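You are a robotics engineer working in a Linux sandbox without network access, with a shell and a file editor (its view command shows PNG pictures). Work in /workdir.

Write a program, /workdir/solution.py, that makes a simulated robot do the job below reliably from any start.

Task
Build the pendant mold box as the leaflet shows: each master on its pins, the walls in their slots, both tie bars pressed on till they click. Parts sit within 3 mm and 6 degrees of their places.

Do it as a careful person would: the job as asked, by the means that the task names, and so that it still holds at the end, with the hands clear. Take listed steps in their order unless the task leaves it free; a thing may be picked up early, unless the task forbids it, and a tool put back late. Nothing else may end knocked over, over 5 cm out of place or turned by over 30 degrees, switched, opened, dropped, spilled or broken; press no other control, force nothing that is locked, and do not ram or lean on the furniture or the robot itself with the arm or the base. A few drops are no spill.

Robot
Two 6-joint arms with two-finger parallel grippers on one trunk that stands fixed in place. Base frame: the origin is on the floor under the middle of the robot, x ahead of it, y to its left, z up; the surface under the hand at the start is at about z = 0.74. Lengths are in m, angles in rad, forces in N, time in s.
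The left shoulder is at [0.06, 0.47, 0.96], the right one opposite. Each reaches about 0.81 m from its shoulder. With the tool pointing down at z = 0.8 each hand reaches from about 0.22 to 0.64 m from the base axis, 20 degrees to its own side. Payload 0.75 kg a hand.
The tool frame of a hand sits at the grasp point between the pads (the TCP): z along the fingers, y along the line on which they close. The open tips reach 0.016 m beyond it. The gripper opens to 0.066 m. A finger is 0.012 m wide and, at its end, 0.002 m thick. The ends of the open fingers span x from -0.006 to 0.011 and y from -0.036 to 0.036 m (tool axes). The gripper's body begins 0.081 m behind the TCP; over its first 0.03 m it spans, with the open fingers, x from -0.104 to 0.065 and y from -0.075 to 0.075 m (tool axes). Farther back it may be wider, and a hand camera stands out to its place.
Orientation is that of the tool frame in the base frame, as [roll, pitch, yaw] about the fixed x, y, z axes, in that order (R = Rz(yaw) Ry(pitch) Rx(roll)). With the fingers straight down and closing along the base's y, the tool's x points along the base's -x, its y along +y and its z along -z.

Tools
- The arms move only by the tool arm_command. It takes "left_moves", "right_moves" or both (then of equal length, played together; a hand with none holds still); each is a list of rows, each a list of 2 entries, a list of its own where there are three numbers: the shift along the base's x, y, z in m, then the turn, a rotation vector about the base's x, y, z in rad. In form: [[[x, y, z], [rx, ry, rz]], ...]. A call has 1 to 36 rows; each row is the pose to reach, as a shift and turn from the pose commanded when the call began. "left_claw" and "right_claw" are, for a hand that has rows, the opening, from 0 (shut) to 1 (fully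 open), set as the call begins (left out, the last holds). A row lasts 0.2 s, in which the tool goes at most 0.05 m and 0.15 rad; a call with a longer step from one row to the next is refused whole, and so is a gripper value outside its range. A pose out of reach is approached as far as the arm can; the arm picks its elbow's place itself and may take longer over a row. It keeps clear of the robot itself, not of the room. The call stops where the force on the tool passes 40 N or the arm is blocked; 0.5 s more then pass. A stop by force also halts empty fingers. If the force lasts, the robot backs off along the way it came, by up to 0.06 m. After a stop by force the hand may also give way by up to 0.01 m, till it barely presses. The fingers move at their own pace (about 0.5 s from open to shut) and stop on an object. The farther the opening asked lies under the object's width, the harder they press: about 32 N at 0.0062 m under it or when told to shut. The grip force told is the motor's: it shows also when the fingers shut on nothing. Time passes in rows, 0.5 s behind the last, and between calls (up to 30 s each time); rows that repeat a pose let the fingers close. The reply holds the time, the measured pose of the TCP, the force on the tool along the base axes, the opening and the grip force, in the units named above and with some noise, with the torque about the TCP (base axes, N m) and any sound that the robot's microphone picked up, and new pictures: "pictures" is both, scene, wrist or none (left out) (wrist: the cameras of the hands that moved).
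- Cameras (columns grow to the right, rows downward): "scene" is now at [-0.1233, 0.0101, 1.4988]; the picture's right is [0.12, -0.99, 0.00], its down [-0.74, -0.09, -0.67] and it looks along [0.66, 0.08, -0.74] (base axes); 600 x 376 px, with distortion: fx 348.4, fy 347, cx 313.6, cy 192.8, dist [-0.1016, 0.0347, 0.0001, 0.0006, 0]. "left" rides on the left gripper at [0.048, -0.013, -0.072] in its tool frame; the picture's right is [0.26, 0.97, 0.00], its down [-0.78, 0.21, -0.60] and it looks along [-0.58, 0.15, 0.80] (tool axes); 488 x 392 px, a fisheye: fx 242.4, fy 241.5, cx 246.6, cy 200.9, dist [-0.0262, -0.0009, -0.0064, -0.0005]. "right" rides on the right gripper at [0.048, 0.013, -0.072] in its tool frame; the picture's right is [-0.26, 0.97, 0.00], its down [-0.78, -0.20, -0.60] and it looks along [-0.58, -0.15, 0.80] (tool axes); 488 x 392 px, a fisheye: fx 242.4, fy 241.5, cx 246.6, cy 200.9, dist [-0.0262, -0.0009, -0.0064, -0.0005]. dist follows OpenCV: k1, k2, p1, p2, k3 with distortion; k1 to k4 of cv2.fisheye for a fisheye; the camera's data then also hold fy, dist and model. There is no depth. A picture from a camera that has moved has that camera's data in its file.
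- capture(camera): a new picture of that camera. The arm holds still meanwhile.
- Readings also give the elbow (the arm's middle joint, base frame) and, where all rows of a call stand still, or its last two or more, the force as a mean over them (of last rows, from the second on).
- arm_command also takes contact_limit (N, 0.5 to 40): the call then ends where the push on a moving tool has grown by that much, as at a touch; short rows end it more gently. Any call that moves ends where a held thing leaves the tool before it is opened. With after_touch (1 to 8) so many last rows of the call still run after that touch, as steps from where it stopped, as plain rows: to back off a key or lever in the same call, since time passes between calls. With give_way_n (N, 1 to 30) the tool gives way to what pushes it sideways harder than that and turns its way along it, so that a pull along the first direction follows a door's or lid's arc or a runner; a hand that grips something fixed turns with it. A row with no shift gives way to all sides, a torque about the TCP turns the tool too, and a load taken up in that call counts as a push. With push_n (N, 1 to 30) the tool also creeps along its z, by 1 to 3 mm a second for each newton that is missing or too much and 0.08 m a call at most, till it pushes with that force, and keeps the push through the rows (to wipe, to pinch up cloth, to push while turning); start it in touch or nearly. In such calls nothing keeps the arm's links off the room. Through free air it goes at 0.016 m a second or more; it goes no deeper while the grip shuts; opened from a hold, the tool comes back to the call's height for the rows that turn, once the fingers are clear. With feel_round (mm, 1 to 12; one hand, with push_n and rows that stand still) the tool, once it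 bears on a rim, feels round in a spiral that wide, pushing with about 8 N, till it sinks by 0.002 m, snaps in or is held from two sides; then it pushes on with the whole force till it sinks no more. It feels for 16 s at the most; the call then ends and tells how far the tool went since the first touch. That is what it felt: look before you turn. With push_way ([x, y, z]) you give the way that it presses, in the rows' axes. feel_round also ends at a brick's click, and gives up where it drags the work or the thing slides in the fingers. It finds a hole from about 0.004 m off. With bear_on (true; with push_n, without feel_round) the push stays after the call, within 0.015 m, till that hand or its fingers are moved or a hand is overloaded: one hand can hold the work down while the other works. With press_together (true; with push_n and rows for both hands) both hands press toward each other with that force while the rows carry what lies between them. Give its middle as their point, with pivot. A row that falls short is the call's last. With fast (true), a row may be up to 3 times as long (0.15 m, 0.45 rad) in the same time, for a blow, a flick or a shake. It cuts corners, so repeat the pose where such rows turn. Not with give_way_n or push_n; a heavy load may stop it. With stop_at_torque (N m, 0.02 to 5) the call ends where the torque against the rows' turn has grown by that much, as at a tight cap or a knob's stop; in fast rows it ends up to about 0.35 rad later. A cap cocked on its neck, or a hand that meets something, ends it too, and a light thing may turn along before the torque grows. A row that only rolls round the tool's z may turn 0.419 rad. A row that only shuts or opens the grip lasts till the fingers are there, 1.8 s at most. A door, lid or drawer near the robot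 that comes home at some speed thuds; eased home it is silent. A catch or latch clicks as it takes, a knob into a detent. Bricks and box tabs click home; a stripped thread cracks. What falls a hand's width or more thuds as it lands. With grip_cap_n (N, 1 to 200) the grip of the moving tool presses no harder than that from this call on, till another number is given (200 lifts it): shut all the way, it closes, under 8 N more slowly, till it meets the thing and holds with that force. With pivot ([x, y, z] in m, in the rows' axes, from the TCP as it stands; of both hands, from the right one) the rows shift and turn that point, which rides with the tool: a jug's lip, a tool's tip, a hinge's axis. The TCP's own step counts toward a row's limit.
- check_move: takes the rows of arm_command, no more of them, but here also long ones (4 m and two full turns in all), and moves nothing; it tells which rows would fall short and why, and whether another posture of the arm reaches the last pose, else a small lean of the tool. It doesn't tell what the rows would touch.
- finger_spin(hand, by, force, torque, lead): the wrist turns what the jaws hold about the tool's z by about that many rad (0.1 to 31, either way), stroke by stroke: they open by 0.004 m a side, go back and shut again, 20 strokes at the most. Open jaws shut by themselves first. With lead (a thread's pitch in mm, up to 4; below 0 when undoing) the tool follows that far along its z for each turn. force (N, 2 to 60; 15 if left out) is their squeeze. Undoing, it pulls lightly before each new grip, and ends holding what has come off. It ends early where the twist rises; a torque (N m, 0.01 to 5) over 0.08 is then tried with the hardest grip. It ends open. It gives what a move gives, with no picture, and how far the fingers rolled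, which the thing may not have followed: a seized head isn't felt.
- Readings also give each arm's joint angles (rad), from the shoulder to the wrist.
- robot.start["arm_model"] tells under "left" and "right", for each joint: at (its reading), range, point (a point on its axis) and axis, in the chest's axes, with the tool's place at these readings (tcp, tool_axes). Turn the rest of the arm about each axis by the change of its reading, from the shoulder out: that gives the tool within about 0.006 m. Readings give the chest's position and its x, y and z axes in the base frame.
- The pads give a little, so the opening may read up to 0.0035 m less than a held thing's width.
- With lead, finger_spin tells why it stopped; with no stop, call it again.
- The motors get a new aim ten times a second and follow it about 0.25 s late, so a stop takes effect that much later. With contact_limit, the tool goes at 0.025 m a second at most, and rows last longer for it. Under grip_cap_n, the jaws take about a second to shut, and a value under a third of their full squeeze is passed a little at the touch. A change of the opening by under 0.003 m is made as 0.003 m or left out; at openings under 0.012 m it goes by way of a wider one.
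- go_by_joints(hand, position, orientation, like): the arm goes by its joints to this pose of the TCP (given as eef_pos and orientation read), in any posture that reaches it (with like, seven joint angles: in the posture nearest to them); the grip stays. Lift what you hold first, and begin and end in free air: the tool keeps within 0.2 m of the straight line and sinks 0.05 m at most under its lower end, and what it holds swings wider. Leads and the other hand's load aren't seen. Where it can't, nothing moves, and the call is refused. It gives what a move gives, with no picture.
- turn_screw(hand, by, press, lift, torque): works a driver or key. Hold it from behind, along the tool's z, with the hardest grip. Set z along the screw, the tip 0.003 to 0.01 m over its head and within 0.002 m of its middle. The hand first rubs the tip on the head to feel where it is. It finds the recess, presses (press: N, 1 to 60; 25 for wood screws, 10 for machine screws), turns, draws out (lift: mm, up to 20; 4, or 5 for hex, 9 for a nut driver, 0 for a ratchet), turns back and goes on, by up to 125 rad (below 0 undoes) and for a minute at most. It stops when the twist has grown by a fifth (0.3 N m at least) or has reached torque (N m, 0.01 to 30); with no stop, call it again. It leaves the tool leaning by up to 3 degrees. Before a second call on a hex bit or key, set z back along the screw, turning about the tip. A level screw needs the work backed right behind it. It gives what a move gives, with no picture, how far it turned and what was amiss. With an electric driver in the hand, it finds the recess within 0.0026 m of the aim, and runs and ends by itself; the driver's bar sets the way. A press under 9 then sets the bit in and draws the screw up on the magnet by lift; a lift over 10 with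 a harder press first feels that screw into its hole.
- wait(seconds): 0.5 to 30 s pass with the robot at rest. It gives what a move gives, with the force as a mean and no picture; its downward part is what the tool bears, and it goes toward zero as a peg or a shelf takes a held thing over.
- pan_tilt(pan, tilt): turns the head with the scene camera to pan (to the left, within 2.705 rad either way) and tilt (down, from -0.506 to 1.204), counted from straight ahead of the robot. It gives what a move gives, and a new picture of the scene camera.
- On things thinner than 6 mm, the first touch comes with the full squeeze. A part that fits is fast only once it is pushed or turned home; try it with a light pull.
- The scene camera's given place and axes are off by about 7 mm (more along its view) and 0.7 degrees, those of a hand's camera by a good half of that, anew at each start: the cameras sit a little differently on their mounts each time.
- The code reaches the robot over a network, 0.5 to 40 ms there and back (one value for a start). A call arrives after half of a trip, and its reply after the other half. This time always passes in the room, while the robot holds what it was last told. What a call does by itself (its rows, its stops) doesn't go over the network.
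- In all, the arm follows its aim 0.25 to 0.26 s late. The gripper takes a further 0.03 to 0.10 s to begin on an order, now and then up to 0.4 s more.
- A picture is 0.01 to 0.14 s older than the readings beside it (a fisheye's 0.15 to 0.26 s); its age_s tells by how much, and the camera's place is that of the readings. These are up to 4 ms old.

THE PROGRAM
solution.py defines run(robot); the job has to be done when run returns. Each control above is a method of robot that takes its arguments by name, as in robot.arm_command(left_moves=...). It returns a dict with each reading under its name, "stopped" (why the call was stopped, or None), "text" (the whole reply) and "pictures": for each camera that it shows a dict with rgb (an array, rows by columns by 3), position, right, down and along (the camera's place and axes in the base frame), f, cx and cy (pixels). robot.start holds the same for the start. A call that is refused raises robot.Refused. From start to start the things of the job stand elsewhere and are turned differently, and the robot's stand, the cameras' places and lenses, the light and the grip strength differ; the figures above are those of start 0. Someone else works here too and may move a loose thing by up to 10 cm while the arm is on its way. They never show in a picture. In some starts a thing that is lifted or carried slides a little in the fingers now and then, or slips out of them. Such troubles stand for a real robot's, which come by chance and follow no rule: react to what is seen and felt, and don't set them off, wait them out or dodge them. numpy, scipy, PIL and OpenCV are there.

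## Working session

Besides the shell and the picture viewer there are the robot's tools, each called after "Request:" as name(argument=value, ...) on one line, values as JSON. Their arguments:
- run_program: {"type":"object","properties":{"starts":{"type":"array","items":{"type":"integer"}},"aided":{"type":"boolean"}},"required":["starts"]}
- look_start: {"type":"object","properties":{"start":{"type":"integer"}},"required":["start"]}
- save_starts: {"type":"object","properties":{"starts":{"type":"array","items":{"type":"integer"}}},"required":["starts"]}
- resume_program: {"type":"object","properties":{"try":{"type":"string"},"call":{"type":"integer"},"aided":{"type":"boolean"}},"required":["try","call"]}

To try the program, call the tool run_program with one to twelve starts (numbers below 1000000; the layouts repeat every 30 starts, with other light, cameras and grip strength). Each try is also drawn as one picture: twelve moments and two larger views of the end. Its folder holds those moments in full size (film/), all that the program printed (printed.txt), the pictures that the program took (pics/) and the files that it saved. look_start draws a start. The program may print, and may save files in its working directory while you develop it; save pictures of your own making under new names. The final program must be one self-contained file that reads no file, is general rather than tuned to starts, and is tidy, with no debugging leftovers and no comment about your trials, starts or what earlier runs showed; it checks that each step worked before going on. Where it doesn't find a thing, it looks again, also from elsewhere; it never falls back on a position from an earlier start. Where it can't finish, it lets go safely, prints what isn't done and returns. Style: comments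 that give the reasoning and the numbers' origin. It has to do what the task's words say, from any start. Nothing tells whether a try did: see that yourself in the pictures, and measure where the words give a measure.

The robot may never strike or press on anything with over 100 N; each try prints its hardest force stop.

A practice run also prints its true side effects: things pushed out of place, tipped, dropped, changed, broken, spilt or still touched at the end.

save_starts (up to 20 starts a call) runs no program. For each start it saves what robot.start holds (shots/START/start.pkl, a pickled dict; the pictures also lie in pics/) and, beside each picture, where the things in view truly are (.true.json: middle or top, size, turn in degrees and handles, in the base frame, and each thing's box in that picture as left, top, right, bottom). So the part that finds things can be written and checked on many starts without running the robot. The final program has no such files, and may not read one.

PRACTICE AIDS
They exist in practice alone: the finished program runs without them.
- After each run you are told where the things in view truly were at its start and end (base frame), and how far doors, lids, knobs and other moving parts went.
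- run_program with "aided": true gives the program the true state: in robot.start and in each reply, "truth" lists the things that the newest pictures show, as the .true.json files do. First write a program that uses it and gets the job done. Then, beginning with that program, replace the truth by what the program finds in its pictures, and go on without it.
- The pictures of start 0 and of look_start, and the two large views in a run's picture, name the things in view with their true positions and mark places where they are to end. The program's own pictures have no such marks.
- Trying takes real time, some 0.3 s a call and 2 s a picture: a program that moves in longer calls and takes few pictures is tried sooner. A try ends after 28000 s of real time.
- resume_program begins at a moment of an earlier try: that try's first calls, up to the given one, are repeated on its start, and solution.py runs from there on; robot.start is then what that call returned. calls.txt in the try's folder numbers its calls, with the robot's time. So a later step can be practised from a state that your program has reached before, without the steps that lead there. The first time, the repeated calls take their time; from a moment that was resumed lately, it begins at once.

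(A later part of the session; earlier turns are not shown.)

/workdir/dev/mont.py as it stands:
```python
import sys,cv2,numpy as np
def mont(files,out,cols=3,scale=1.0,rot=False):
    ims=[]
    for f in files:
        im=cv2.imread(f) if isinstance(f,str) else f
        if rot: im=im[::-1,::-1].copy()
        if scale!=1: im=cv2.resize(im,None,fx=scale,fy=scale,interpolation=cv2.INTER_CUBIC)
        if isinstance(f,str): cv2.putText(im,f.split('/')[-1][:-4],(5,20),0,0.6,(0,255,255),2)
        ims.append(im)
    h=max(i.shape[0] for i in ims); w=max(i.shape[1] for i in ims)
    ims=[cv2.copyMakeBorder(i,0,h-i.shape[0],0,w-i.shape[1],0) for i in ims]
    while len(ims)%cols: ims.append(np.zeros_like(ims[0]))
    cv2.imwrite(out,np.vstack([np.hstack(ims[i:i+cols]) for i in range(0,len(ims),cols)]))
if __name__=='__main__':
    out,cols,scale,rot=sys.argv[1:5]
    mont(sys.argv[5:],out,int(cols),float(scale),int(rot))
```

```bash
cd /workdir && cat src/4_map.py
```

```text
# ---------------------------------------------------------------- the map of the table

class Thing:
    """One thing of the job: loose on the table, or carried at its seat by the base, the rack or a hand."""

    def __init__(self, model, slots):
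        self.model, self.slots = model, slots
        self.known, self.carrier, self.seat = False, None, None


class View:
    """A picture, the eye that took it, and the things that it has confirmed."""

    def __init__(self, data, eye):
        self.picture, self.eye, self.seen = Picture(data), eye, set()


class Map:
    """One Kalman filter over the errors of both arms and the head and x, y and yaw of every thing.

    Each sighting corrects the arm as well as the thing, so that right after a look the hand's pose
    and the poses of the things near it agree, whatever the motors read.
    """

    ARM_ERROR = np.array([15, 15, 15, 30, 30, 45]) * 1e-3  # joint readings: 2 to 6 degrees at the tool
    TABLE_BOX = (0.45, 0.03), (0.32, 0.46)  # centre and half size of all that the hands can reach

    def __init__(self, robot):
        self.robot = robot
        models = [LEAFLET, BASE, RACK, *MASTERS, BAR, BAR] + [model for model, _ in RACK_SEATS]
        self.things = [Thing(model, 18 + 3 * k + np.arange(3)) for k, model in enumerate(models)]
        self.leaflet, self.base, self.rack = self.things[:3]
        for wall_thing, (_, seat) in zip(self.things[-4:], RACK_SEATS):
            wall_thing.carrier, wall_thing.seat = self.rack, seat
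        self.x = np.zeros(18 + 3 * len(models))
        self.P = np.zeros((len(self.x),) * 2)
        self.P[:18, :18] = np.diag(np.r_[self.ARM_ERROR, self.ARM_ERROR, 0.007, 0.007, 0.012, [0.7 * DEG] * 3] ** 2)
        self.left, self.right = (Arm(robot, name, self.x[k:k + 6], k + np.arange(6)) for name, k in zip(HANDS, (0, 6)))
        self.head = Head(self.x[12:18], 12 + np.arange(6))
        for arm in (self.left, self.right):
            arm.calibrate(robot.start["pictures"][arm.name])

    def pose(self, thing):
        if thing.carrier is None:
            x, y, yaw = self.x[thing.slots]
            return flat(x, y, thing.model.rest, yaw)
        return (thing.carrier.tool() if isinstance(thing.carrier, Arm) else self.pose(thing.carrier)) @ thing.seat

    def put(self, thing, T, mm, deg):
        """Forgets what was known of a thing; it now lies loose about here."""
        thing.known, thing.carrier = True, None
        self.x[thing.slots] = T[0, 3], T[1, 3], yaw_of(T)
        self.P[thing.slots] = self.P[:, thing.slots] = 0
        self.P[thing.slots, thing.slots] = np.array([mm * MM, mm * MM, deg * DEG]) ** 2

    def loose(self):
        return [thing for thing in self.things if thing.carrier is None]

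    def load(self, carrier):
        return [thing for thing in self.things if thing.carrier is carrier]

    def missing(self):
        return [thing for thing in self.loose() if not thing.known]

    def shape(self, thing):
        """Edges and solids of a thing with all that it carries; edges that the load covers are left out."""
        edges, solids = [thing.model.edges], [(solid, np.eye(4)) for solid in thing.model.solids]
        for part in self.load(thing):
            edges[0] = edges[0][part.model.solids[0].distance(apply(inv(part.seat), edges[0].point)) > 2.5 * MM]
            edges.append(part.model.edges.moved(part.seat))
            solids.append((part.model.solids[0], part.seat))
        return join(edges), solids

    def solids(self, *without):
        """The platform and all that stands on the table, as (solid, pose) pairs."""
        result = [PLATFORM]
        for thing in self.loose():
            if thing.known:
                result += [(solid, self.pose(part)) for part in [thing] + self.load(thing) if part not in without
                           for solid in part.model.solids]
        return result

    def screens(self, eye, thing):
        """What may hide a thing from an eye, in the camera's frame."""
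        result = self.solids(thing, *self.load(thing))
        for arm in (self.left, self.right):
            result += fingers(arm.tool(), arm.gap)
            if arm.held not in (None, thing):
                result.append((arm.held.model.solids[0], self.pose(arm.held)))
        back = inv(eye.camera())
        return [(solid, back @ T) for solid, T in result]

    def expect(self, eye, thing):
        """A thing's pose in the camera's frame, and how that depends on the state."""
        T = inv(eye.camera()) @ self.pose(thing)
        H = np.zeros((6, len(self.x)))
        for k in (*eye.slots, *thing.slots):
            self.x[k] += 1e-5
            H[:, k] = to_vector(inv(eye.camera() @ T) @ self.pose(thing)) * 1e5
            self.x[k] -= 1e-5
        return T, H

    def observe(self, view, thing, start=None):
        """Fits a thing where it is expected and learns from it. Gives None if too little of it is in view."""
        edges, solids = self.shape(thing)
        T, H = self.expect(view.eye, thing)
        screens = self.screens(view.eye, thing)
        if len(visible_edges(view.picture, T, edges, solids, screens)) < np.clip(0.25 * len(edges), 30, 200):
            return None
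        cover = H @ self.P @ H.T + model_error(view.picture, T, thing.model)
        fit = locate(view.picture, T, cover, edges, solids, screens, start)
        moved, prior = to_vector(inv(T) @ fit.T), np.linalg.inv(cover)
        if fit.share < (0.5 if thing is self.base else 0.62) or moved @ prior @ moved > 40:
            return False
        gain = self.P @ H.T @ prior
        self.x += gain @ moved
        self.P -= gain @ (cover - np.linalg.inv(fit.info + prior)) @ gain.T
        view.seen.add(thing)
        return True

    def observe_held(self, view):
        """Fits the part in the hand that took the picture."""
        arm, part = view.eye, view.eye.held
        T, screens, (edges, solids) = inv(arm.mount) @ part.seat, self.screens(arm, part), self.shape(part)
        fit = locate(view.picture, T, np.linalg.inv(spread(2.5, [2, 2, 5])), edges, solids, screens)
        if fit.share < 0.8:  # it may have slid between the pads, or swung about the line on which they close
            pads = inv(shift(PAD_X, 0, TIP - 5 * MM) @ turn(0, np.pi / 2)) @ part.seat
            slid = locate(view.picture, T @ inv(pads), np.linalg.inv(spread([5, 5, 1], [2, 2, 12])), edges.moved(pads),
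                          [(solid, pads) for solid, _ in solids], screens)
            if slid.share > fit.share + 0.08:
                fit = Fit(slid.T @ pads, None, slid.count, slid.share)
        if fit.share > 0.55:
            part.seat = arm.mount @ fit.T
            view.seen.add(part)

    def sits(self, view, part):
        """Whether the picture shows a part of the base's load within 2.5 mm of its seat; None if it hardly shows."""
        T, screens, (edges, solids) = self.expect(view.eye, part)[0], self.screens(view.eye, part), self.shape(part)
        if len(visible_edges(view.picture, T, edges, solids, screens)) < 25:
            return None
        fit = locate(view.picture, T, np.linalg.inv(spread(1.0, [1, 1, 2])), edges, solids, screens)
        top = contour(part.model.outline, part.model.height).point
        return fit.share > 0.55 and norm(apply(inv(T) @ fit.T, top) - top).max() < 2.5 * MM

    def candidates(self, view, thing, centre, half):
        """Good fits of a thing's model anywhere in a box of the table, each as merit, fit and thing."""
        model, camera, picture = thing.model, view.eye.camera(), view.picture
        edges, solids = self.shape(thing)
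        screens = self.screens(view.eye, thing)
        level = edges[(np.abs(edges.point[:, 2] - model.level) < 0.1 * MM) & (edges.kind != LINE)]
        # The base's outline looks the same both ways round; the drawn lines decide in the fit.
        ways = (0, np.pi) if thing is self.base else (0,)
        sector = 2 * np.pi / len(model.turns) / len(ways)
        yaws = np.linspace(0, sector, int(sector * model.radius / (5 * MM)) + 1, endpoint=False)
        if thing is self.leaflet:
            yaws, centre, half = span(30 * DEG, 1.5 * DEG) - np.pi / 2, (0.65, 0), (0.17, 0.35)  # behind, facing us
        loose = 8 if view.eye is self.head else 3
        # Only its holes tell how a flower or a disc is turned, and they are too fine for the first search.
        cover = np.linalg.inv(spread([25 if thing is self.leaflet else loose, loose, 8],
                                     [1.5, 1.5, 40 if model in MASTERS else 2]))
        small = model.hue is not None
        for x, y, yaw in likely_poses(picture, camera, level, model.rest + model.level, yaws, centre, half, 12):
            for way in ways:
                T = inv(camera) @ flat(x, y, model.rest, yaw + way)
                shown = len(visible_edges(picture, T, level, solids, screens)) / len(level)
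                if shown < (0.7 if small else 0.5) or small and norm(T[:3, 3]) > 0.46:  # farther off, masters look alike
                    continue
                fit = locate(picture, T, cover, edges, solids, screens)
                coloured = [(model, np.eye(4))] * small + [(part.model, part.seat) for part in self.load(thing)]
                if fit.share > (0.84 if small else 0.68) and all(
                        hue_fits(picture, fit.T @ seat, part, screens) for part, seat in coloured):
                    yield fit.share + 0.1 * shown, fit, thing

    def find(self, view, things, centre, half):
        """Looks for things in a box of the table; where two models fit the same spot, the better one takes it."""
        fits = [entry for thing in things for entry in self.candidates(view, thing, centre, half)]
        for _, fit, thing in sorted(fits, key=lambda entry: -entry[0]):
            T = view.eye.camera() @ fit.T
            if thing not in view.seen and not self.taken(thing, T):
                self.put(thing, T, 10, 3)
                self.anchor(view.eye, thing)
                thing.known = bool(self.observe(view, thing, fit.T))

    def anchor(self, eye, thing):
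        """Makes a thing that was just put down by this eye's reckoning share that eye's errors."""
        _, H = self.expect(eye, thing)
        share = np.eye(len(self.x))
        share[np.ix_(thing.slots, eye.slots)] = -np.linalg.pinv(H[:, thing.slots]) @ H[:, eye.slots]
        self.P = share @ self.P @ share.T

    def taken(self, thing, T):
        return any(other.known and other is not thing and norm(self.pose(other)[:2, 3] - T[:2, 3]) < 18 * MM
                   for other in self.loose())

    def capture(self, eye):
        data = self.robot.capture(camera=eye.name)["pictures"][eye.name]
        if eye is self.head:
            eye.pose = Picture(data).pose
        else:
            # The readings' error changes with the posture, by about 0.4 degrees a joint over one radian.
            self.P[eye.slots, eye.slots] += 7e-3 ** 2 * min(eye.travel, 2) + 0.5e-3 ** 2
            eye.travel = 0
            if eye.gap > 0.98 * OPENING and len(eye.glances) < 5:
                eye.calibrate(data)
        return View(data, eye)

    def look(self, eye, near=0.33):
        """Takes a picture and brings the map up to date for all that lies near enough to be judged."""
        view = self.capture(eye)
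        if eye.held:
            self.observe_held(view)
        for thing in self.loose():
            if thing.known and norm(self.pose(thing)[:3, 3] - eye.camera()[:3, 3]) < near and thing is not self.leaflet:
                if self.observe(view, thing) is False:
                    thing.known = False  # someone has moved it
        wanted = [thing for thing in self.missing() if eye is not self.head or thing.model.hue is None]
        self.find(view, wanted, *self.TABLE_BOX)
        return view
```

```bash
cd /workdir && cat src/5_plan.py
```

```text
# ---------------------------------------------------------------- choosing grasps, spots and paths

CRUISE = 1.07  # height of the wrist at which the tips and a held wall clear the finished box by 2 cm


def hand_points():
    """Points on the underside of the shut hand, and which way each moves as it opens."""
    ends = np.array([[(7, 0, 16), (18, 5, -38)], [(-3, 0, 16), (-29, 7, -57)], [(7, 2.3, 16), (18, 25.4, -38)],
                     [(-3, 2.3, 16), (-20, 26.5, -57)], [(2, 2.3, 16), (0, 26, -42)]])
    finger = np.vstack([np.linspace(a, b, 9) for a, b in ends] + [
        grid([23, 26], [6, 16, 26.5], [-43]), grid([-34, -8, 18], [6, 30], [-57])])
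    body = np.vstack([grid(np.linspace(-104, 65, 8), np.linspace(-75, 75, 7), [-81]),
                      grid([35, 70], [-30, 0, 30], [-58])])  # the gripper's body and the camera
    sides = np.r_[np.ones(len(finger)), -np.ones(len(finger)), np.zeros(len(body))]
    return np.vstack([finger, finger * (1, -1, 1), body]) * MM, np.outer(sides, (0, 0.5, 0))


class Space:
    """How far a point is, sideways, from all that reaches up to its height.

    Nothing on the table overhangs, so a pose that is clear can also be reached from straight above.
    """

    PIXEL, CORNER, SHAPE = 2 * MM, np.array([0.0, -0.65]), (480, 650)
    LEVELS = TABLE + np.r_[np.arange(1, 100, 4), np.arange(100, 300, 25)] * MM
    HAND, OPENS = hand_points()

    def __init__(self, solids, floor=TABLE):
        top = np.zeros(self.SHAPE)
        for solid, T in solids:
            cells = self.cell(apply(T, solid.points))
            box = tuple(slice(c.min(), c.max() + 1) for c in cells)
            xy = np.stack(np.mgrid[box], -1) * self.PIXEL + self.CORNER
            planes = solid.planes @ inv(T)
            room = -(xy @ planes[:, :2].T + planes[:, 3])
            roof, side = planes[:, 2] > 0.05, np.abs(planes[:, 2]) <= 0.05
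            inside = (room[..., side] > -self.PIXEL / 2).all(-1)
            top[box] = np.maximum(top[box], (room[..., roof] / planes[roof, 2]).min(-1) * inside)
        self.distance = self.PIXEL * np.array([cv2.distanceTransform(
            np.uint8(top <= max(level, floor + MM)), cv2.DIST_L2, 5) for level in self.LEVELS])

    def cell(self, X):
        return tuple(np.clip(np.round((X[..., k] - self.CORNER[k]) / self.PIXEL), 0, self.SHAPE[k] - 1).astype(int)
                     for k in (0, 1))

    def room(self, poses, points):
        """The least distance of these points, for each of the poses."""
        X = points @ poses[:, :3, :3].transpose(0, 2, 1) + poses[:, None, :3, 3]
        level = np.maximum(np.searchsorted(self.LEVELS, X[..., 2] - 3 * MM) - 1, 0)
        return self.distance[(level, *self.cell(X))].min(1)

    def hand_room(self, tools, gaps):
        gaps = np.broadcast_to(gaps, len(tools))
        return np.concatenate([self.room(tools[k:k + 4000], self.HAND + self.OPENS * gaps[k:k + 4000, None, None])
                               for k in range(0, max(len(tools), 1), 4000)])


class Grasps:
    """Ways to hold a thing: tool poses in its frame, the widths gripped, and how much each is disliked."""

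    def __init__(self, grips, tips, pitches=(0,), rolls=(0,)):
        """A grip is (closing direction in degrees, x, y, width in mm, cost); tips is their height in the thing."""
        rows = []
        for (angle, x, y, width, cost), flip, pitch, roll in itertools.product(grips, (-90, 90), pitches, rolls):
            # A lean lowers one corner of the 10 mm wide tips, or one of the open fingers.
            lift = 5 * abs(np.sin(pitch * DEG)) + (width / 2 + 6) * abs(np.sin(roll * DEG))
            tool = hand_pose(x * MM, y * MM, (tips + lift) * MM, (angle + flip) * DEG, pitch * DEG, roll * DEG)
            rows.append((tool @ shift(-PAD_X, 0, -TIP), width * MM, cost + (pitch / 35) ** 2 + (roll / 18) ** 2))
        self.tools, self.widths, self.costs = map(np.array, zip(*rows))


def wall_grasps(model):
    """Best a little off the middle, so that both ends show; nearer an end and with a lean, the hand reaches farther."""
    half = model.outline[:, 0].max() / MM
    grasps = Grasps([(90, s * (half - end), 0, 5, cost) for s in (1, -1) for end, cost in ((48, 0), (32, 0.3))],
                    23, LEANS[1:])
    grasps.costs += 2 * (grasps.tools[:, 0, 0] * grasps.tools[:, 0, 3] < 0)
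    return grasps


LEANS = (-35, -26, -18, -9, 0, 9, 18, 26)  # beyond these the camera or the housing nears the table
BAR_GRIPS = [(90, x, 0, 22, 0.25 * (abs(x) / 30) ** 2) for x in (-45, -28, -12, 0, 12, 28, 45)]
# The grips are where the outlines have two parallel sides; one on a sharp tip is second choice.
GRASPS = {
    HEART: Grasps([(0, 0, 7.6, 38, 0)] + [grip for s in (1, -1) for grip in (
        (12 * s, 0, 7.4, 38, 0.1), (48 * s, 1.5 * s, 5.5, 32, 0.1), (72 * s, 6 * s, 0, 36, 0.5))], 2.5, LEANS),
    FLOWER: Grasps([(a, 0, 0, 33, 0) if a % 60 else (a, 0, 0, 36, 1) for a in range(0, 180, 30)], 2.5, LEANS),
    TEARDROP: Grasps([(a, 0, -5.5, 29, 0) for a in range(-30, 31, 15)] + [(90, 0, 0, 40, 0.6)], 2.5, LEANS),
    DISC: Grasps([(a, 0, 0, 34, 0) for a in range(0, 180, 20)], 2.5, LEANS),
    BAR: Grasps(BAR_GRIPS[1:-1], 4, LEANS),
    LONG_WALL: wall_grasps(LONG_WALL), SHORT_WALL: wall_grasps(SHORT_WALL)}
# Just to move it on the table, a bar may also be taken by an end and with a sideways lean.
MOVING_GRASPS = {**GRASPS, BAR: Grasps(BAR_GRIPS, 2.5, LEANS, (-20, -14, -7, 0, 7, 14, 20))}
POST_GRASPS = [Grasps([(a, *post[:2, 3] / MM, 20, 0) for a in (0, 90)], 24, LEANS) for post in POSTS]
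PLAY = 7 * MM  # on each side of a thing as the fingers come down; half of it when they let go


def raised(tools):
    tools = np.array(tools)
    tools[..., 2, 3] = CRUISE + WRIST * tools[..., 2, 2]
    return tools


def backed(tools):
    """Where the hand takes its last look before it slides onto a thing along its fingers."""
    return tools @ shift(z=-0.03)


def platform_room(tools, gaps):
    """The robot refuses to come near its platform, and it goes by readings that are some mm off."""
    points = Space.HAND + Space.OPENS * gaps[:, None, None]
    room = []
    for poses, underside in ((tools, 0.773), (backed(tools), TABLE)):
        x, z = ((points * poses[:, None, k, :3]).sum(-1) + poses[:, k, 3:] for k in (0, 2))
        room.append(np.hypot(np.maximum(x - PLATFORM_EDGE, 0), z - np.clip(z, underside, PLATFORM_TOP)).min(1))
    return np.minimum(*room) - 11 * MM


def ease(arm, space, tools, gaps, least, spare=0.13):
    """How easily tool poses can be come down to: 0 is barely, 2 is freely, very negative is not at all."""
    shape, tools = tools.shape[:-2], tools.reshape(-1, 4, 4)
    gaps = np.broadcast_to(gaps, shape).ravel()
    reach = np.minimum(slack(inverse(arm.name, tools)), slack(inverse(arm.name, raised(tools))) + 0.09) - spare
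    room = np.full(len(tools), -1.0)
    room[reach > 0] = space.hand_room(tools[reach > 0], gaps[reach > 0]) - least
    near = (room >= 0) & (tools[:, 0, 3] < 0.34)
    room[near] = np.minimum(room[near], platform_room(tools[near], gaps[near]))
    merit = np.sqrt(np.clip(reach / 0.35, 0, 1)) + np.sqrt(np.clip(room / (9 * MM), 0, 1))
    for T in arm.failures:  # what went wrong once is tried in another way
        merit -= np.exp(-(norm(tools[:, :3, 3] - T[:3, 3]) / 0.03) ** 2 - 4 * ((tools - T)[:, :3, :3] ** 2).sum((1, 2)))
    return np.where(room >= 0, merit, -100).reshape(shape)


class Plan:
    """One pick and place: who takes what by which grasp, and where it goes."""

    def __init__(self, merit, arm, part, grasps, index, goal):
        self.merit, self.arm, self.part, self.goal = merit, arm, part, goal
        self.grasp, self.width = grasps.tools[index], grasps.widths[index]


def best_of(plans):
    return max(plans, key=lambda plan: plan.merit)


def ways_round(model, place):
    return np.array([place @ turn(2, angle) for angle in model.turns])


class Planner:
    """Chooses the hand and grasp for each part, and makes room or reach where there is none."""

    def __init__(self, world):
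        self.world, self.arms = world, (world.left, world.right)
        # The table is convex, so it lies under all that is between the things as they first stood.
        self.table = ConvexHull(np.vstack([apply(world.pose(thing), contour(thing.model.outline, 0).point)[:, :2]
                                           for thing in world.loose() if thing.known])).equations
        # Which grasps have room at each place, either way round, when the parts before it are in.
        base, self.roomy = flat(0.45, 0, BASE.rest, 0), []
        solids = [(solid, base) for solid in BASE.solids]
        for model, place in PLACES:
            grasps, space = GRASPS[model], Space(solids, BASE.rest)
            self.roomy.append(np.array([space.hand_room(base @ goal @ grasps.tools, grasps.widths + PLAY) > 4 * MM
                                        for goal in ways_round(model, place)]))
            solids.append((model.solids[0], base @ place))

    def route(self, arm, target):
        """Poses that lead to a target: up, across and down, by way of points nearer the shoulder if need be."""
        def drawn_in(T, by):
            return shift(*by * unit(SHOULDER[arm.name][:2] - T[:2, 3]), by) @ T

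        space, options = Space(self.world.solids()), []
        ends = [max(T, raised(T), key=lambda T: T[2, 3]) for T in (arm.tool(), target)]
        for by in (0, 0.04, 0.08, 0.13):
            stops = [ends[0], *(drawn_in(T, by) for T in ends if by), ends[1]]
            q = inverse(arm.name, np.array(stops))
            q = np.array(sum((arm.path(a, b, 0.02) for a, b in zip(q, q[1:])), []))
            tools = np.array([forward(arm.name, row) for row in q])
            room = space.hand_room(tools, arm.gap)
            if arm.held:
                room = np.minimum(room, space.room(tools @ arm.held.seat, contour(arm.held.model.outline, -8 * MM).point))
            # The ends are what they are; only what is tighter than both counts against a route.
            options.append((min(room.min() - min(room[0], room[-1], 0.03), 0) + min(slack(q).min(), 0) - 0.02 * by, stops))
        return max(options, key=lambda option: option[0])[1] + [target]

    def on_table(self, xy, margin=0.0):
        return (xy @ self.table[:, :2].T + self.table[:, 2]).max(-1) < -margin

    def placing(self, arm, part, place, base=None):
        """For each grasp, the ease of setting the part in its place, and the better way round to do so."""
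        world, grasps, goals = self.world, GRASPS[part.model], ways_round(part.model, place)
        if base is None:
            base, solids = world.pose(world.base), world.solids(part)
        else:
            solids = [(solid, base @ T) for solid, T in world.shape(world.base)[1]]
        space, tools = Space(solids, BASE.rest), base @ goals[:, None] @ grasps.tools
        merit = np.minimum(*(ease(arm, space, tools, grasps.widths + more, 2.5 * MM) for more in (0, PLAY)))
        return merit.max(0) - grasps.costs, goals[merit.argmax(0)]

    def direct(self, arm, part, place):
        """A hand's best way to take a part from where it is to its place."""
        world, grasps = self.world, GRASPS[part.model]
        merit, goals = self.placing(arm, part, place)
        merit += ease(arm, Space(world.solids(part)), world.pose(part) @ grasps.tools, grasps.widths + 2 * PLAY, 4 * MM)
        best = merit.argmax()
        return Plan(merit[best], arm, part, grasps, best, goals[best])

    def onward(self, arm, goals, floor):
        """The best of these poses for the part in a hand, as it is held now: merit and index."""
        tools = goals @ inv(arm.held.seat)
        merit = ease(arm, Space(self.world.solids(), floor), tools, arm.gap + PLAY, 1.0 * MM, 0.06)
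        merit -= norm(goals[:, :2, 3] - arm.tool()[:2, 3])
        return merit.max(), merit.argmax()

    def spots(self, model, space):
        """Free poses on the table."""
        xy = grid(np.arange(0.2, 0.62, 0.02), np.arange(-0.36, 0.4, 0.02))
        yaws = np.arange(0, 2 * np.pi / len(model.turns), 15 * DEG)
        spots = np.array([flat(x, y, TABLE, yaw) for x, y in xy[self.on_table(xy, 10 * MM)] for yaw in yaws])
        return spots[space.room(spots, contour(model.outline, 0, step=8 * MM).point) > 16 * MM]

    def relay(self, part, place, base=None, keep_out=()):
        """The best way to put a part down where a hand can then take it to its place."""
        world, model, here = self.world, part.model, self.world.pose(part)
        now = Space(world.solids(part))
        later = Space(world.solids(part) + list(keep_out)) if keep_out else now
        spots = self.spots(model, later)
        onward = np.max([self.best_at(arm, later, spots, GRASPS[model], self.placing(arm, part, place, base)[0])[0]
                         for arm in self.arms], 0)
        # Any other spot is still worth something if it lies nearer to where both hands reach.
        onward = np.where(onward > -20, onward, -2 - 10 * norm(spots[:, :2, 3] - (0.3, 0)))
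        plans, grasps = [], MOVING_GRASPS[model]
        for arm in self.arms:
            picking = ease(arm, now, here @ grasps.tools, grasps.widths + 2 * PLAY, 4 * MM) - grasps.costs
            merit, index = self.best_at(arm, now, spots, grasps, picking)
            merit += 1.5 * onward - norm(spots[:, :2, 3] - here[:2, 3])
            best = merit.argmax()
            plans.append(Plan(merit[best], arm, part, grasps, index[best], spots[best]))
        return best_of(plans)

    @staticmethod
    def best_at(arm, space, spots, grasps, merits):
        """For each spot the best merit and grasp, among grasps that have these merits from elsewhere."""
        good = np.argsort(-merits)[:np.clip((merits > -20).sum(), 1, 60)]
        total = np.full((len(spots), len(good)), -200.0)
        near = norm(spots[:, :2, 3] - SHOULDER[arm.name][:2]) < 0.74
        total[near] = merits[good] + ease(arm, space, spots[near, None] @ grasps.tools[good],
                                          grasps.widths[good] + 2 * PLAY, 8 * MM)
        return total.max(1), good[total.argmax(1)]

    def overreach(self, bases, todo):
        """For poses of the base, by how much the hardest place to do lies beyond where a hand works well."""
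        def stretch(arm, poses, grasps):
            wrists = poses @ (grasps.tools @ (0, 0, -WRIST, 1)).T
            return norm(wrists[..., :2, :].swapaxes(-1, -2) - SHOULDER[arm.name][:2]) + 0.015 * grasps.costs

        def least(k, source):
            """Flat parts can be passed on over the table, but a wall has to come straight from the rack."""
            model, place = PLACES[k]
            poses, grasps = bases[:, None] @ ways_round(model, place), GRASPS[model]
            return np.min([np.maximum(stretch(arm, poses, grasps) + ~self.roomy[k], 0 if source is None else stretch(
                arm, self.world.pose(source), grasps)).min((1, 2)) for arm in self.arms], 0)

        worst = [least(k, None) for k in todo if PLACES[k][0] not in WALLS]
        for model in WALLS:
            places = [k for k in todo if PLACES[k][0] is model]
            walls = [part for part in self.world.load(self.world.rack) if part.model is model] + [None, None]
            if places:
                worst.append(np.min([np.max(list(map(least, places, order)), 0)
                                     for order in itertools.permutations(walls[:len(places)])], 0))
        return np.max(worst, 0) - 0.582

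    def drag(self, todo):
        """The best straight pull on a post: a Plan, the base's poses on the way, and the parts that lie in it."""
        world, start = self.world, self.world.pose(self.world.base)
        parts = [thing for thing in world.loose() if thing.model.hue is not None]
        now, fixed = Space(world.solids()), Space(world.solids(world.base, *parts, *world.load(world.base)))
        rim = contour(BASE.outline, -PLATE, step=12 * MM).point
        marks = [apply(world.pose(part), contour(part.model.outline, 0, step=8 * MM).point) for part in parts]
        options = []
        for (post, grasps), angle in itertools.product(zip(POSTS, POST_GRASPS), np.arange(0, 360, 8) * DEG):
            way, poses = np.array([np.cos(angle), np.sin(angle), 0]), [start]
            if way @ unit(start[:3, :3] @ post[:3, 3]) < 0:
                continue  # pushed rather than pulled, the base would swerve
            for _ in range(24):
                # Sliding friction turns it toward the pull; 0.1 m is the radius at which it bears on the table.
                lever = poses[-1][:3, :3] @ post[:3, 3]
                spin = np.cross(lever, way)[2] * 0.01 / (0.1 ** 2 + lever @ lever)
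                poses.append(shift(*way * 0.01) @ poses[-1] @ post @ turn(2, spin) @ inv(post))
            poses = np.array(poses)
            room = fixed.room(poses, rim)
            gaps = np.array([[(np.abs(apply(inv(T), X)[:, :2]) - BASE.outline[2]).max(1).min() for X in marks]
                             for T in poses]).reshape(len(poses), -1)
            struck = np.maximum.accumulate(gaps < np.minimum(gaps[0] - MM, 0.015)) | (gaps < np.minimum(gaps[0], 0.03))
            over = self.overreach(poses, todo)
            cost = (0.06 * np.arange(len(poses)) + 0.7 * struck.sum(1) + 150 * np.maximum(over, 0)
                    + 25 * np.maximum(over + 0.025, 0) + 100 * np.maximum(min(room[0], 0.025) - room, 0)
                    + np.abs(wrap(np.arctan2(poses[:, 1, 0], poses[:, 0, 0]) - yaw_of(start))))
            cost[(np.minimum.accumulate(room) < min(room[0], 12 * MM)) | ~self.on_table(poses[:, :2, 3], 0.05)] = np.inf
            end = 1 + cost[1:].argmin()
            for arm in self.arms:
                merit = np.minimum(ease(arm, now, start @ grasps.tools, 0.044, 5 * MM),
                                   ease(arm, fixed, poses[end] @ grasps.tools, 0.044, 8 * MM)) - grasps.costs
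                options.append((Plan(merit.max() - cost[end], arm, world.base, grasps, merit.argmax(), poses[end]),
                                poses[:end + 1], [part for part, hit in zip(parts, struck[end]) if hit]))
        return max(options, key=lambda option: option[0].merit)
```

```bash
cd /workdir && cat src/2_vision.py; cat dev/rec.py; cat dev/sum.sh; cat dev/ld.py
```

```text
# ---------------------------------------------------------------- pictures and edge fitting

class Picture:
    """One picture with its lens; points are given in the camera's frame."""

    def __init__(self, data):
        self.rgb = np.ascontiguousarray(data["rgb"][..., :3])
        self.smooth = cv2.GaussianBlur(self.rgb.astype(np.float32), (0, 0), 0.6)
        self.focal = np.array([data["f"], data.get("fy", data["f"])])
        self.centre = np.array([data["cx"], data["cy"]])
        self.dist = np.asarray(data["dist"], float)
        self.fisheye = data["model"] == "fisheye"
        u, _, v = np.linalg.svd(np.c_[data["right"], data["down"], data["along"]])
        self.pose = pose(u @ v, data["position"])
        self.blocked = np.zeros(self.rgb.shape[:2], np.uint8)
        if self.fisheye:  # the image circle ends about 60 degrees off the axis
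            rows, cols = np.indices(self.blocked.shape)
            off = np.hypot(cols - self.centre[0], rows - self.centre[1]) / self.focal[0]
            self.blocked[off > 0.99] = 1
        self.blocked[:3] = self.blocked[-3:] = self.blocked[:, :3] = self.blocked[:, -3:] = 1
        self._tensor = None

    def project(self, X):
        k = self.dist
        if self.fisheye:
            r = np.hypot(X[..., 0], X[..., 1]) + 1e-12
            theta = np.minimum(np.arctan2(r, X[..., 2]), 1.4)
            t2 = theta * theta
            m = X[..., :2] * (theta * (1 + t2 * (k[0] + t2 * (k[1] + t2 * (k[2] + t2 * k[3])))) / r)[..., None]
        else:
            m = X[..., :2] / np.maximum(X[..., 2:], 1e-3)
            r2 = np.minimum((m * m).sum(-1, keepdims=True), 2.0)
            m = m * (1 + r2 * (k[0] + r2 * (k[1] + r2 * k[4])))
        return m * self.focal + self.centre

    def free(self, uv):
        col = np.clip(np.round(uv[..., 0]), 0, self.blocked.shape[1] - 1).astype(int)
        row = np.clip(np.round(uv[..., 1]), 0, self.blocked.shape[0] - 1).astype(int)
        return self.blocked[row, col] == 0

    def tensor(self):
        """Colour structure tensor (xx, xy, yy), which gives the edge strength in any direction."""
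        if self._tensor is None:
            soft = cv2.GaussianBlur(self.smooth, (0, 0), 0.8)
            gx, gy = (cv2.Sobel(soft, cv2.CV_32F, a, 1 - a) / 8 for a in (1, 0))
            self._tensor = np.dstack([(gx * gx).sum(2), (gx * gy).sum(2), (gy * gy).sum(2)])
        return self._tensor


def sample(image, uv):
    """Bilinear look-up at uv (rows x columns x 2)."""
    return cv2.remap(image, uv.astype(np.float32), None, cv2.INTER_LINEAR, borderMode=cv2.BORDER_REPLICATE)


def hidden(X, screens, margin):
    """Which points (camera frame) lie behind one of the screens, given as (solid, pose) pairs."""
    result = np.zeros(len(X), bool)
    for solid, T in screens:
        back = inv(T)
        result |= solid.hides(back[:3, 3], apply(back, X), margin)
    return result


def visible_edges(picture, T, edges, solids, screens):
    """The edges of a model at T that neither its own solids (with poses in its frame) nor the screens hide."""
    X = apply(T, edges.point)
    keep = picture.free(picture.project(X)) & ((unit(X) * (edges.face @ T[:3, :3].T)).sum(1) < -0.04)
    edges, X = edges[keep], X[keep]
    return edges[~hidden(X, [(solid, T @ S) for solid, S in solids], -0.6 * MM) & ~hidden(X, screens, 1.2 * MM)]


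def project_edges(picture, T, edges):
    """Places of the edge points in the picture, outward normals there, and pixels per metre along them."""
    X = apply(T, edges.point)
    uv = picture.project(X)
    along = unit(picture.project(X + 1e-4 * edges.along @ T[:3, :3].T) - uv)
    normal = np.c_[-along[:, 1], along[:, 0]]
    gain = ((picture.project(X + 1e-4 * edges.out @ T[:3, :3].T) - uv) * normal).sum(1) * 1e4
    return uv, normal * np.where(gain < 0, -1, 1)[:, None], np.abs(gain)


def measure_edges(picture, uv, normal, gain, kind, reach):
    """Looks along each normal for its edge or drawn line; gives offsets in pixels and which were found."""
    # The filter for a drawn line (2 mm wide) follows its size in the picture.
    step = np.where(kind == LINE, np.clip(gain * 0.3 * MM, 0.45, 1.0), 0.5)
    half = int(reach / 0.45) + 7
    s = step[:, None] * np.arange(-half, half + 1)
    profile = sample(picture.smooth, uv[:, None] + normal[:, None] * s[..., None])
    slope = gaussian_filter1d(profile, 1.2, axis=1, order=1) * 2
    rise = slope.sum(2) / np.sqrt(3)
    vivid = gaussian_filter1d(profile.mean(2) + 0.5 * np.ptp(profile, axis=2), 1.3, axis=1)
    flanks = np.roll(vivid, 5, 1), np.roll(vivid, -5, 1)
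    line = np.where(vivid > np.maximum(*flanks) + 3, vivid - (flanks[0] + flanks[1]) / 2, 0) / 2
    response = np.select([kind[:, None] == LINE, kind[:, None] == DARK], [line, rise], norm(slope))
    before, after = np.roll(response, 1, 1), np.roll(response, -1, 1)
    peak = (response >= before) & (response > after) & (response > 4.5) & (np.abs(s) <= reach)
    # A clear edge near the expected place beats a stronger one farther off.
    merit = np.where(peak, np.sqrt(np.clip(response, 0, 60)) * np.exp(-(s / reach) ** 2), 0)
    at = np.arange(len(uv)), merit.argmax(1)
    fine = 0.5 * (before[at] - after[at]) / (before[at] - 2 * response[at] + after[at] - 1e-9)
    return s[at] + step * np.clip(fine, -1, 1), peak[at]


class Fit:
    """A fitted pose (camera from model), its information matrix and the share of edge points that agree."""

    def __init__(self, T, info, count, share):
        self.T, self.info, self.count, self.share = T, info, count, share


def fit_edges(picture, T, visible, prior, reaches=(5, 3, 2, 1.5), prior_pose=None):
    """Robust Gauss-Newton fit of a pose; visible(T) gives the edges to use, prior is about prior_pose."""
    prior_pose = T if prior_pose is None else prior_pose
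    info, count, share = np.zeros((6, 6)), 0, 0.0
    for reach in reaches:
        edges = visible(T)
        if len(edges) < 8:
            return Fit(T, np.zeros((6, 6)), 0, 0.0)
        uv, normal, gain = project_edges(picture, T, edges)
        offset, found = measure_edges(picture, uv, normal, gain, edges.kind, reach)
        target = uv + normal * offset[:, None]
        scale = max(0.35, reach / 5)
        # Bright faces swell by about a quarter pixel; that is solved for too, or it would pass for nearness.
        swell = np.array([1.0, -1.0, 0.0])[edges.kind]
        for _ in range(4):
            X = apply(T, edges.point)
            uv = picture.project(X)
            J = np.stack([((picture.project(X + 1e-5 * T[:3, k]) - uv) * normal).sum(1) * 1e5 for k in range(3)], 1)
            J = np.c_[J, np.cross(edges.point, J)]
            error = ((target - uv) * normal).sum(1)
            # Neighbouring points err together, so each counts as if it were good to 0.6 pixels only.
            weight = found * edges.weight / (1 + (error / scale) ** 2) / 0.6 ** 2
            pull = weight * swell / (weight @ swell ** 2 + 0.25 ** -2)
            weighted = J * weight[:, None] - np.outer(pull, (weight * swell) @ J)
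            info = J.T @ weighted
            T = T @ from_vector(np.linalg.solve(
                info + prior, weighted.T @ error - prior @ to_vector(inv(prior_pose) @ T)))
        good = found & (np.abs(error) < 0.8)
        count, share = int(good.sum()), float(np.average(good, weights=edges.weight))
    return Fit(T, info, count, share)


def search_edges(picture, T, edges, trials):
    """Scores trial offsets (x, y, z, yaw in the model's frame) by the edge strength under the model."""
    scores = []
    for part in np.array_split(trials, len(trials) // 1500 + 1):
        c, s = np.cos(part[:, 3:]), np.sin(part[:, 3:])

        def placed(P):
            X = np.stack([c * P[:, 0] - s * P[:, 1], s * P[:, 0] + c * P[:, 1], P[:, 2] + 0 * c], -1)
            return picture.project(apply(T, X + part[:, None, :3]))

        uv = placed(edges.point)
        d = unit(placed(edges.point + 1e-4 * edges.along) - uv)
        t = sample(picture.tensor(), uv)
        across = t[..., 0] * d[..., 1] ** 2 - 2 * t[..., 1] * d[..., 0] * d[..., 1] + t[..., 2] * d[..., 0] ** 2
        strength = np.sqrt(np.maximum(across, 0)) - np.sqrt(np.maximum(t[..., 0] + t[..., 2] - across, 0))
        # Capped, so that many agreeing points count for more than a few strong ones.
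        strength = np.where(picture.free(uv), np.clip(strength / 14, -0.3, 1), 0.2)
        scores.append(np.average(strength, axis=1, weights=edges.weight))
    return np.concatenate(scores)


def sweep(picture, T, edges, cover):
    """The three best poses near T on a grid 1.5 pixels fine that takes in 2.5 standard deviations."""
    edges = edges[::len(edges) // 130 + 1]
    eye, radius = inv(T)[:3, 3], norm(edges.point[:, :2]).max()
    distance = norm(eye - edges.point.mean(0))
    ray = unit(eye - edges.point.mean(0))
    step = 1.5 * distance / picture.focal[0]
    # A change of height is tried along the line of sight, where it only changes the size.
    mix = np.array([[1, 0, ray[0], 0], [0, 1, ray[1], 0], [0, 0, ray[2], 0], [0, 0, 0, 1]])
    back = np.linalg.pinv(mix) @ np.eye(6)[[0, 1, 2, 5]]
    halves = 2.5 * np.sqrt(np.diag(back @ cover @ back.T))
    steps = step * np.array([1, 1, distance / radius, 1 / radius])
    steps *= max(np.prod(2 * halves / steps + 1) / 20000, 1) ** 0.25
    trials = grid(*map(span, halves, steps))
    scores = search_edges(picture, T, edges, trials @ mix.T)
    for _ in range(3):
        best = trials[scores.argmax()]
        yield T @ flat(*mix @ best)
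        scores[(np.abs(trials - best) / steps).max(1) < 1.5] = -1


def locate(picture, T, cover, edges, solids, screens, start=None):
    """Fits a shape that is expected at T with this covariance; if it isn't right there, sweeps for it."""
    def visible(at):
        return visible_edges(picture, at, edges, solids, screens)

    prior = np.linalg.inv(cover)
    fit = fit_edges(picture, T if start is None else start, visible, prior, prior_pose=T)
    if fit.share < 0.88 and len(visible(T)) >= 8:
        for guess in sweep(picture, T, visible(T), cover):
            fit = max(fit, fit_edges(picture, guess, visible, prior, (3, 2, 1.5, 1.5), T), key=lambda f: f.share)
            if not 0.45 < fit.share < 0.88:  # settled, or nothing like it
                break
    return fit


def model_error(picture, T, model):
    """Covariance of what even a good fit is off by, from shadows, glare and bevels: a part of a pixel."""
    distance = norm(T[:3, 3])
    pixel, ray = distance / picture.focal[0], T[:3, :3].T @ T[:3, 3] / distance
    cover = np.diag([0.1 * MM + 0.15 * pixel] * 3 + [0.1 * DEG + 0.4 * pixel / model.radius] * 3) ** 2
    cover[:3, :3] += np.outer(ray, ray) * (0.25 * distance * pixel / model.radius) ** 2
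    return cover


def hue_fits(picture, T, model, screens):
    """Whether a part at T shows its hue. Glare turns level tops almost white, and then they can't tell."""
    ring = contour(model.outline, 0, step=4 * MM).point * 0.8
    X = apply(T, ring + (0, 0, model.height - 3 * MM if model in WALLS else model.height))
    uv = picture.project(X[~hidden(X, screens, 2 * MM)])
    uv = uv[picture.free(uv)]
    if len(uv) < 5:
        return True
    hue, saturation, _ = cv2.cvtColor(sample(picture.smooth, uv[None]), cv2.COLOR_RGB2HSV)[0].T
    return np.mean((np.abs(wrap((hue - model.hue) * DEG)) < 40 * DEG) | (saturation < 0.22)) > 0.7


def likely_poses(picture, camera, edges, height, yaws, centre, half, count, pixel=2 * MM):
    """Where level edges at this height match best: rows of x, y, yaw, in a box round centre.

    The picture is laid flat at that height. An edge is written as its strength times
    exp(2i * direction), so that one correlation for each yaw scores every place.
    """
    xs, ys = (c + span(h, pixel) for c, h in zip(centre, half))
    X = apply(inv(camera), np.c_[grid(xs, ys), np.full(len(xs) * len(ys), height)]).reshape(len(xs), len(ys), 3)
    uv = picture.project(X)
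    soft = cv2.GaussianBlur(sample(picture.smooth, uv), (0, 0), 0.8)
    gx, gy = np.gradient(soft, axis=(0, 1))
    field = ((gx + 1j * gy) ** 2).sum(2)
    strength = np.sqrt(np.abs(field)) + 1e-6
    field = np.complex64(field / strength ** 2 * np.minimum(strength / 12, 1) * picture.free(uv))
    shape = [fft.next_fast_len(n + int(norm(edges.point[:, :2]).max() / pixel)) for n in field.shape]
    spectrum = fft.fft2(field, shape)
    best, best_yaw = np.zeros(field.shape, np.float32), np.zeros(field.shape)
    for yaw in yaws:
        turned = edges.moved(turn(2, yaw))
        template = np.zeros(shape, np.complex64)
        np.add.at(template, tuple(np.round(turned.point[:, :2] / pixel).astype(int).T),
                  (turned.along[:, 1] - 1j * turned.along[:, 0]) ** 2 / len(edges))
        score = fft.ifft2(spectrum * fft.fft2(template).conj()).real[:len(xs), :len(ys)]
        best_yaw[score > best] = yaw
        best = np.maximum(best, score)
    i, j = np.nonzero((best == cv2.dilate(best, np.ones((11, 11)))) & (best > 0.25))
    order = np.argsort(-best[i, j])[:count]
    return np.c_[xs[i], ys[j], best_yaw[i, j]][order]




# ======== development recorder
import pickle,time,traceback,copy,io
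np.set_printoptions(linewidth=200,suppress=True)
U6=np.r_[[MM]*3,[DEG]*3]
import sys,types,builtins
_m=types.ModuleType('sol')
for _k,_v in list(globals().items()):
    if isinstance(_v,type) and _v.__module__==__name__: _v.__module__='sol';setattr(_m,_k,_v)
sys.modules['sol']=_m
def print(*a):
    with open('log.txt','a') as f: builtins.print(*a,file=f)
class Rec:
    n=0;job=None;looks=0;last=''
class Proxy:
    def __init__(s,r): s.__dict__['r']=r
    def __getattr__(s,k):
        v=getattr(s.r,k)
        if k in('start','Refused'): return v
        def call(**kw):
            Rec.n+=1;rep=v(**kw)
            if k=='arm_command':
                Rec.last=rep['text']
                extra=[l for l in rep['text'].split('\n') if not l.startswith(('time','left_','right_','chest','head pan','left joints','right joints','stops so far'))]
                if extra or rep['stopped']: print('   [%d] %s | %s'%(Rec.n,' / '.join(extra)[:400],'S' if rep['stopped'] else '-'))
            return rep
        return call
def overlay(m,view,sc=2):
    P=view.picture;im=cv2.resize(P.rgb[...,::-1],None,fx=sc,fy=sc,interpolation=cv2.INTER_CUBIC)
    for t in [t for t in m.loose() if t.known]+([view.eye.held] if view.eye.held else []):
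        e,s=m.shape(t)
        if not len(e): continue
        T=inv(view.eye.camera())@m.pose(t);e=visible_edges(P,T,e,s,m.screens(view.eye,t))
        for u in P.project(apply(T,e.point)): cv2.circle(im,tuple(int(v) for v in np.round((u*sc+(sc-1)/2)*8)),5,(0,255,0) if t in view.seen else (0,0,255),-1,cv2.LINE_AA,3)
    return im
class Pk(pickle.Pickler):
    def persistent_id(s,o):
        if isinstance(o,Proxy): return 'robot'
        if isinstance(o,Model): return o.name
def dump(o,name):
    with open(name,'wb') as f: Pk(f).dump(o)
FITS=[]
_locate=locate
def locate(*a,**k):
    f=_locate(*a,**k);FITS.append((a[1],a[2],f));return f
def fitline(thing):
    if not FITS: return ''
    T,C,f=FITS[-1];d=to_vector(inv(T)@f.T)
    return '%s n%d sh%.2f m%.0f d%s'%(thing.model.name[:5],f.count,f.share,d@np.linalg.inv(C)@d,(d/U6).round(1))
LINES=[]
_obs=Map.observe
def observe(s,view,thing,*a):
    FITS.clear();r=_obs(s,view,thing,*a)
    if r is False or r and (thing is s.base and view.eye.held or a): LINES.append(('LOST ' if r is False else 'found ' if a else '')+fitline(thing))
    return r
Map.observe=observe
_held=Map.observe_held
def observe_held(s,view):
    FITS.clear();p=view.eye.held;old=p.seat;r=_held(s,view)
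    LINES.append('held %s sh%s d%s'%(p.model.name[:5],'/'.join('%.2f'%f[2].share for f in FITS),(to_vector(inv(old)@p.seat)/U6).round(1)));return r
Map.observe_held=observe_held
_cap=Map.capture
def capture(s,eye):
    v=_cap(s,eye);Rec.looks+=1
    if SAVE:
        g=[(a,a.glances) for a in(s.left,s.right)]
        for a,_ in g: a.glances=[0]*5
        P=copy.copy(v.picture);P.smooth=None;P.blocked=None;P.rgb=cv2.imencode('.png',P.rgb)[1]
        dump((s,eye,P),'look%03d.pkl'%Rec.looks)
        for a,x in g: a.glances=x
    return v
Map.capture=capture
_look=Map.look
def look(s,eye,*a):
    LINES.clear();t0=time.process_time();v=_look(s,eye,*a)
    print('  L%d[%d] %s %.1fs seen:%s | %s'%(Rec.looks,Rec.n,eye.name[0],time.process_time()-t0,','.join(sorted(t.model.name[:2] for t in v.seen)),' | '.join(LINES)))
    if SAVE: cv2.imwrite('look%03d.jpg'%Rec.looks,overlay(s,v),[cv2.IMWRITE_JPEG_QUALITY,88])
    return v
Map.look=look
def trace(tag,arm,carrier,seat):
    w=Rec.job.world;d=to_vector(inv(w.pose(carrier)@seat)@w.pose(arm.held))
    print('  %s[%d] %s F%s gap%.1f'%(tag,Rec.n,(d/U6).round(1),arm.force.round(0),arm.gap*1000))
def wrapstep(name):
    f=getattr(Job,name)
    def g(s,plan,*a,**k):
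        if isinstance(plan,Arm): print('%s[%d] %s %s'%(name.upper(),Rec.n,plan.name,plan.held.model.name))
        else: print('%s[%d] %s %s at %s merit %.1f lean %.0f width %.0f'%(name.upper(),Rec.n,plan.arm.name,plan.part.model.name,s.world.pose(plan.part)[:2,3].round(3),plan.merit,np.arccos(-plan.grasp[2,2])/DEG,plan.width*1000))
        return f(s,plan,*a,**k)
    setattr(Job,name,g)
for _n in('pick','insert','set_down','drag','deliver'): wrapstep(_n)
_survey=Job.survey
def survey(s): print('SURVEY[%d]'%Rec.n,[t.model.name for t in s.world.missing()][:4]);return _survey(s)
Job.survey=survey
_sits=Map.sits
def sits(s,view,part):
    FITS.clear();r=_sits(s,view,part);print('  sits',r,fitline(part));return r
Map.sits=sits
CALLS=[]
_read=Arm.read
def read(s,rep): _read(s,rep);s.torque=np.array(rep[s.name+'_wrist_torque'])
Arm.read=read
_send=Arm.send
def send(s,commands,**o):
    r=_send(s,commands,**o);CALLS.append((Rec.n,s.name,r,s.command,s.reading,s.force,s.torque,s.sag,s.band,s.gap,o));return r
Arm.send=send
_init=Job.__init__
def init(s,robot): Rec.job=s;_init(s,robot)
Job.__init__=init
_tinit=Trouble.__init__
def tinit(s,*a): print('TROUBLE[%d]'%Rec.n,*a);_tinit(s,*a)
Trouble.__init__=tinit
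SAVE=True
_run=run
def run(robot):
    t0=time.time()
    try: _run(Proxy(robot))
    except Exception: print(traceback.format_exc()[-1500:]);builtins.print(traceback.format_exc()[-200:])
    pickle.dump(CALLS,open('calls.pkl','wb'))
    builtins.print('END placed',len(Rec.job.placed),'calls',Rec.n,'looks',Rec.looks,'real %.0fs cpu %.0fs'%(time.time()-t0,time.process_time()))
#!/bin/sh
# compact events of runs
for d in "$@"; do echo "== $d"; grep -vE "^  (L[0-9]|hover|down|seated|press1|sits True|sits None)|^(PICK|INSERT|SET_DOWN|SURVEY\[0)|^  File|^    |^Traceback|^$|sank and bears|\] stops so far[^/]*$" $d/log.txt | cut -c1-${W:-150}; grep -o "L[0-9]*\[[0-9]*\].*LOST [a-z]* .\{0,20\}" $d/log.txt | sed 's/ .*LOST/ LOST/' | tr '\n' ';'; echo; done
import sys,pickle,time;sys.path.insert(0,'/workdir');sys.path.insert(0,'/workdir/dev')
import sol
from sol import *
from mont import mont
np.set_printoptions(linewidth=200,suppress=True)
U6=np.r_[[MM]*3,[DEG]*3]
MODELS={m.name:m for m in vars(sol).values() if isinstance(m,Model)}
class Un(pickle.Unpickler):
    def persistent_load(s,k): return None if k=='robot' else MODELS[k]
def load(run,n):
    """map, view as they were right after capture"""
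    m,eye,P=Un(open('/workdir/runs/%s/look%03d.pkl'%(run,n),'rb')).load()
    m.left.offset,m.right.offset,m.head.offset=m.x[:6],m.x[6:12],m.x[12:18]
    rgb=cv2.imdecode(P.rgb,1);R=P.pose
    d=dict(rgb=rgb,f=P.focal[0],fy=P.focal[1],cx=P.centre[0],cy=P.centre[1],dist=P.dist,model='fisheye' if P.fisheye else 'x',right=R[:3,0],down=R[:3,1],along=R[:3,2],position=R[:3,3])
    return m,View(d,eye)
def overlay(m,view,sc=2):
    P=view.picture;im=cv2.resize(P.rgb[...,::-1],None,fx=sc,fy=sc,interpolation=cv2.INTER_CUBIC)
    for t in [t for t in m.loose() if t.known]+([view.eye.held] if view.eye.held else []):
        e,s=m.shape(t)
        if not len(e): continue
        T=inv(view.eye.camera())@m.pose(t);e=visible_edges(P,T,e,s,m.screens(view.eye,t))
        for u in P.project(apply(T,e.point)): cv2.circle(im,tuple(int(v) for v in np.round((u*sc+(sc-1)/2)*8)),5,(0,255,0) if t in view.seen else (0,0,255),-1,cv2.LINE_AA,3)
    return im
```

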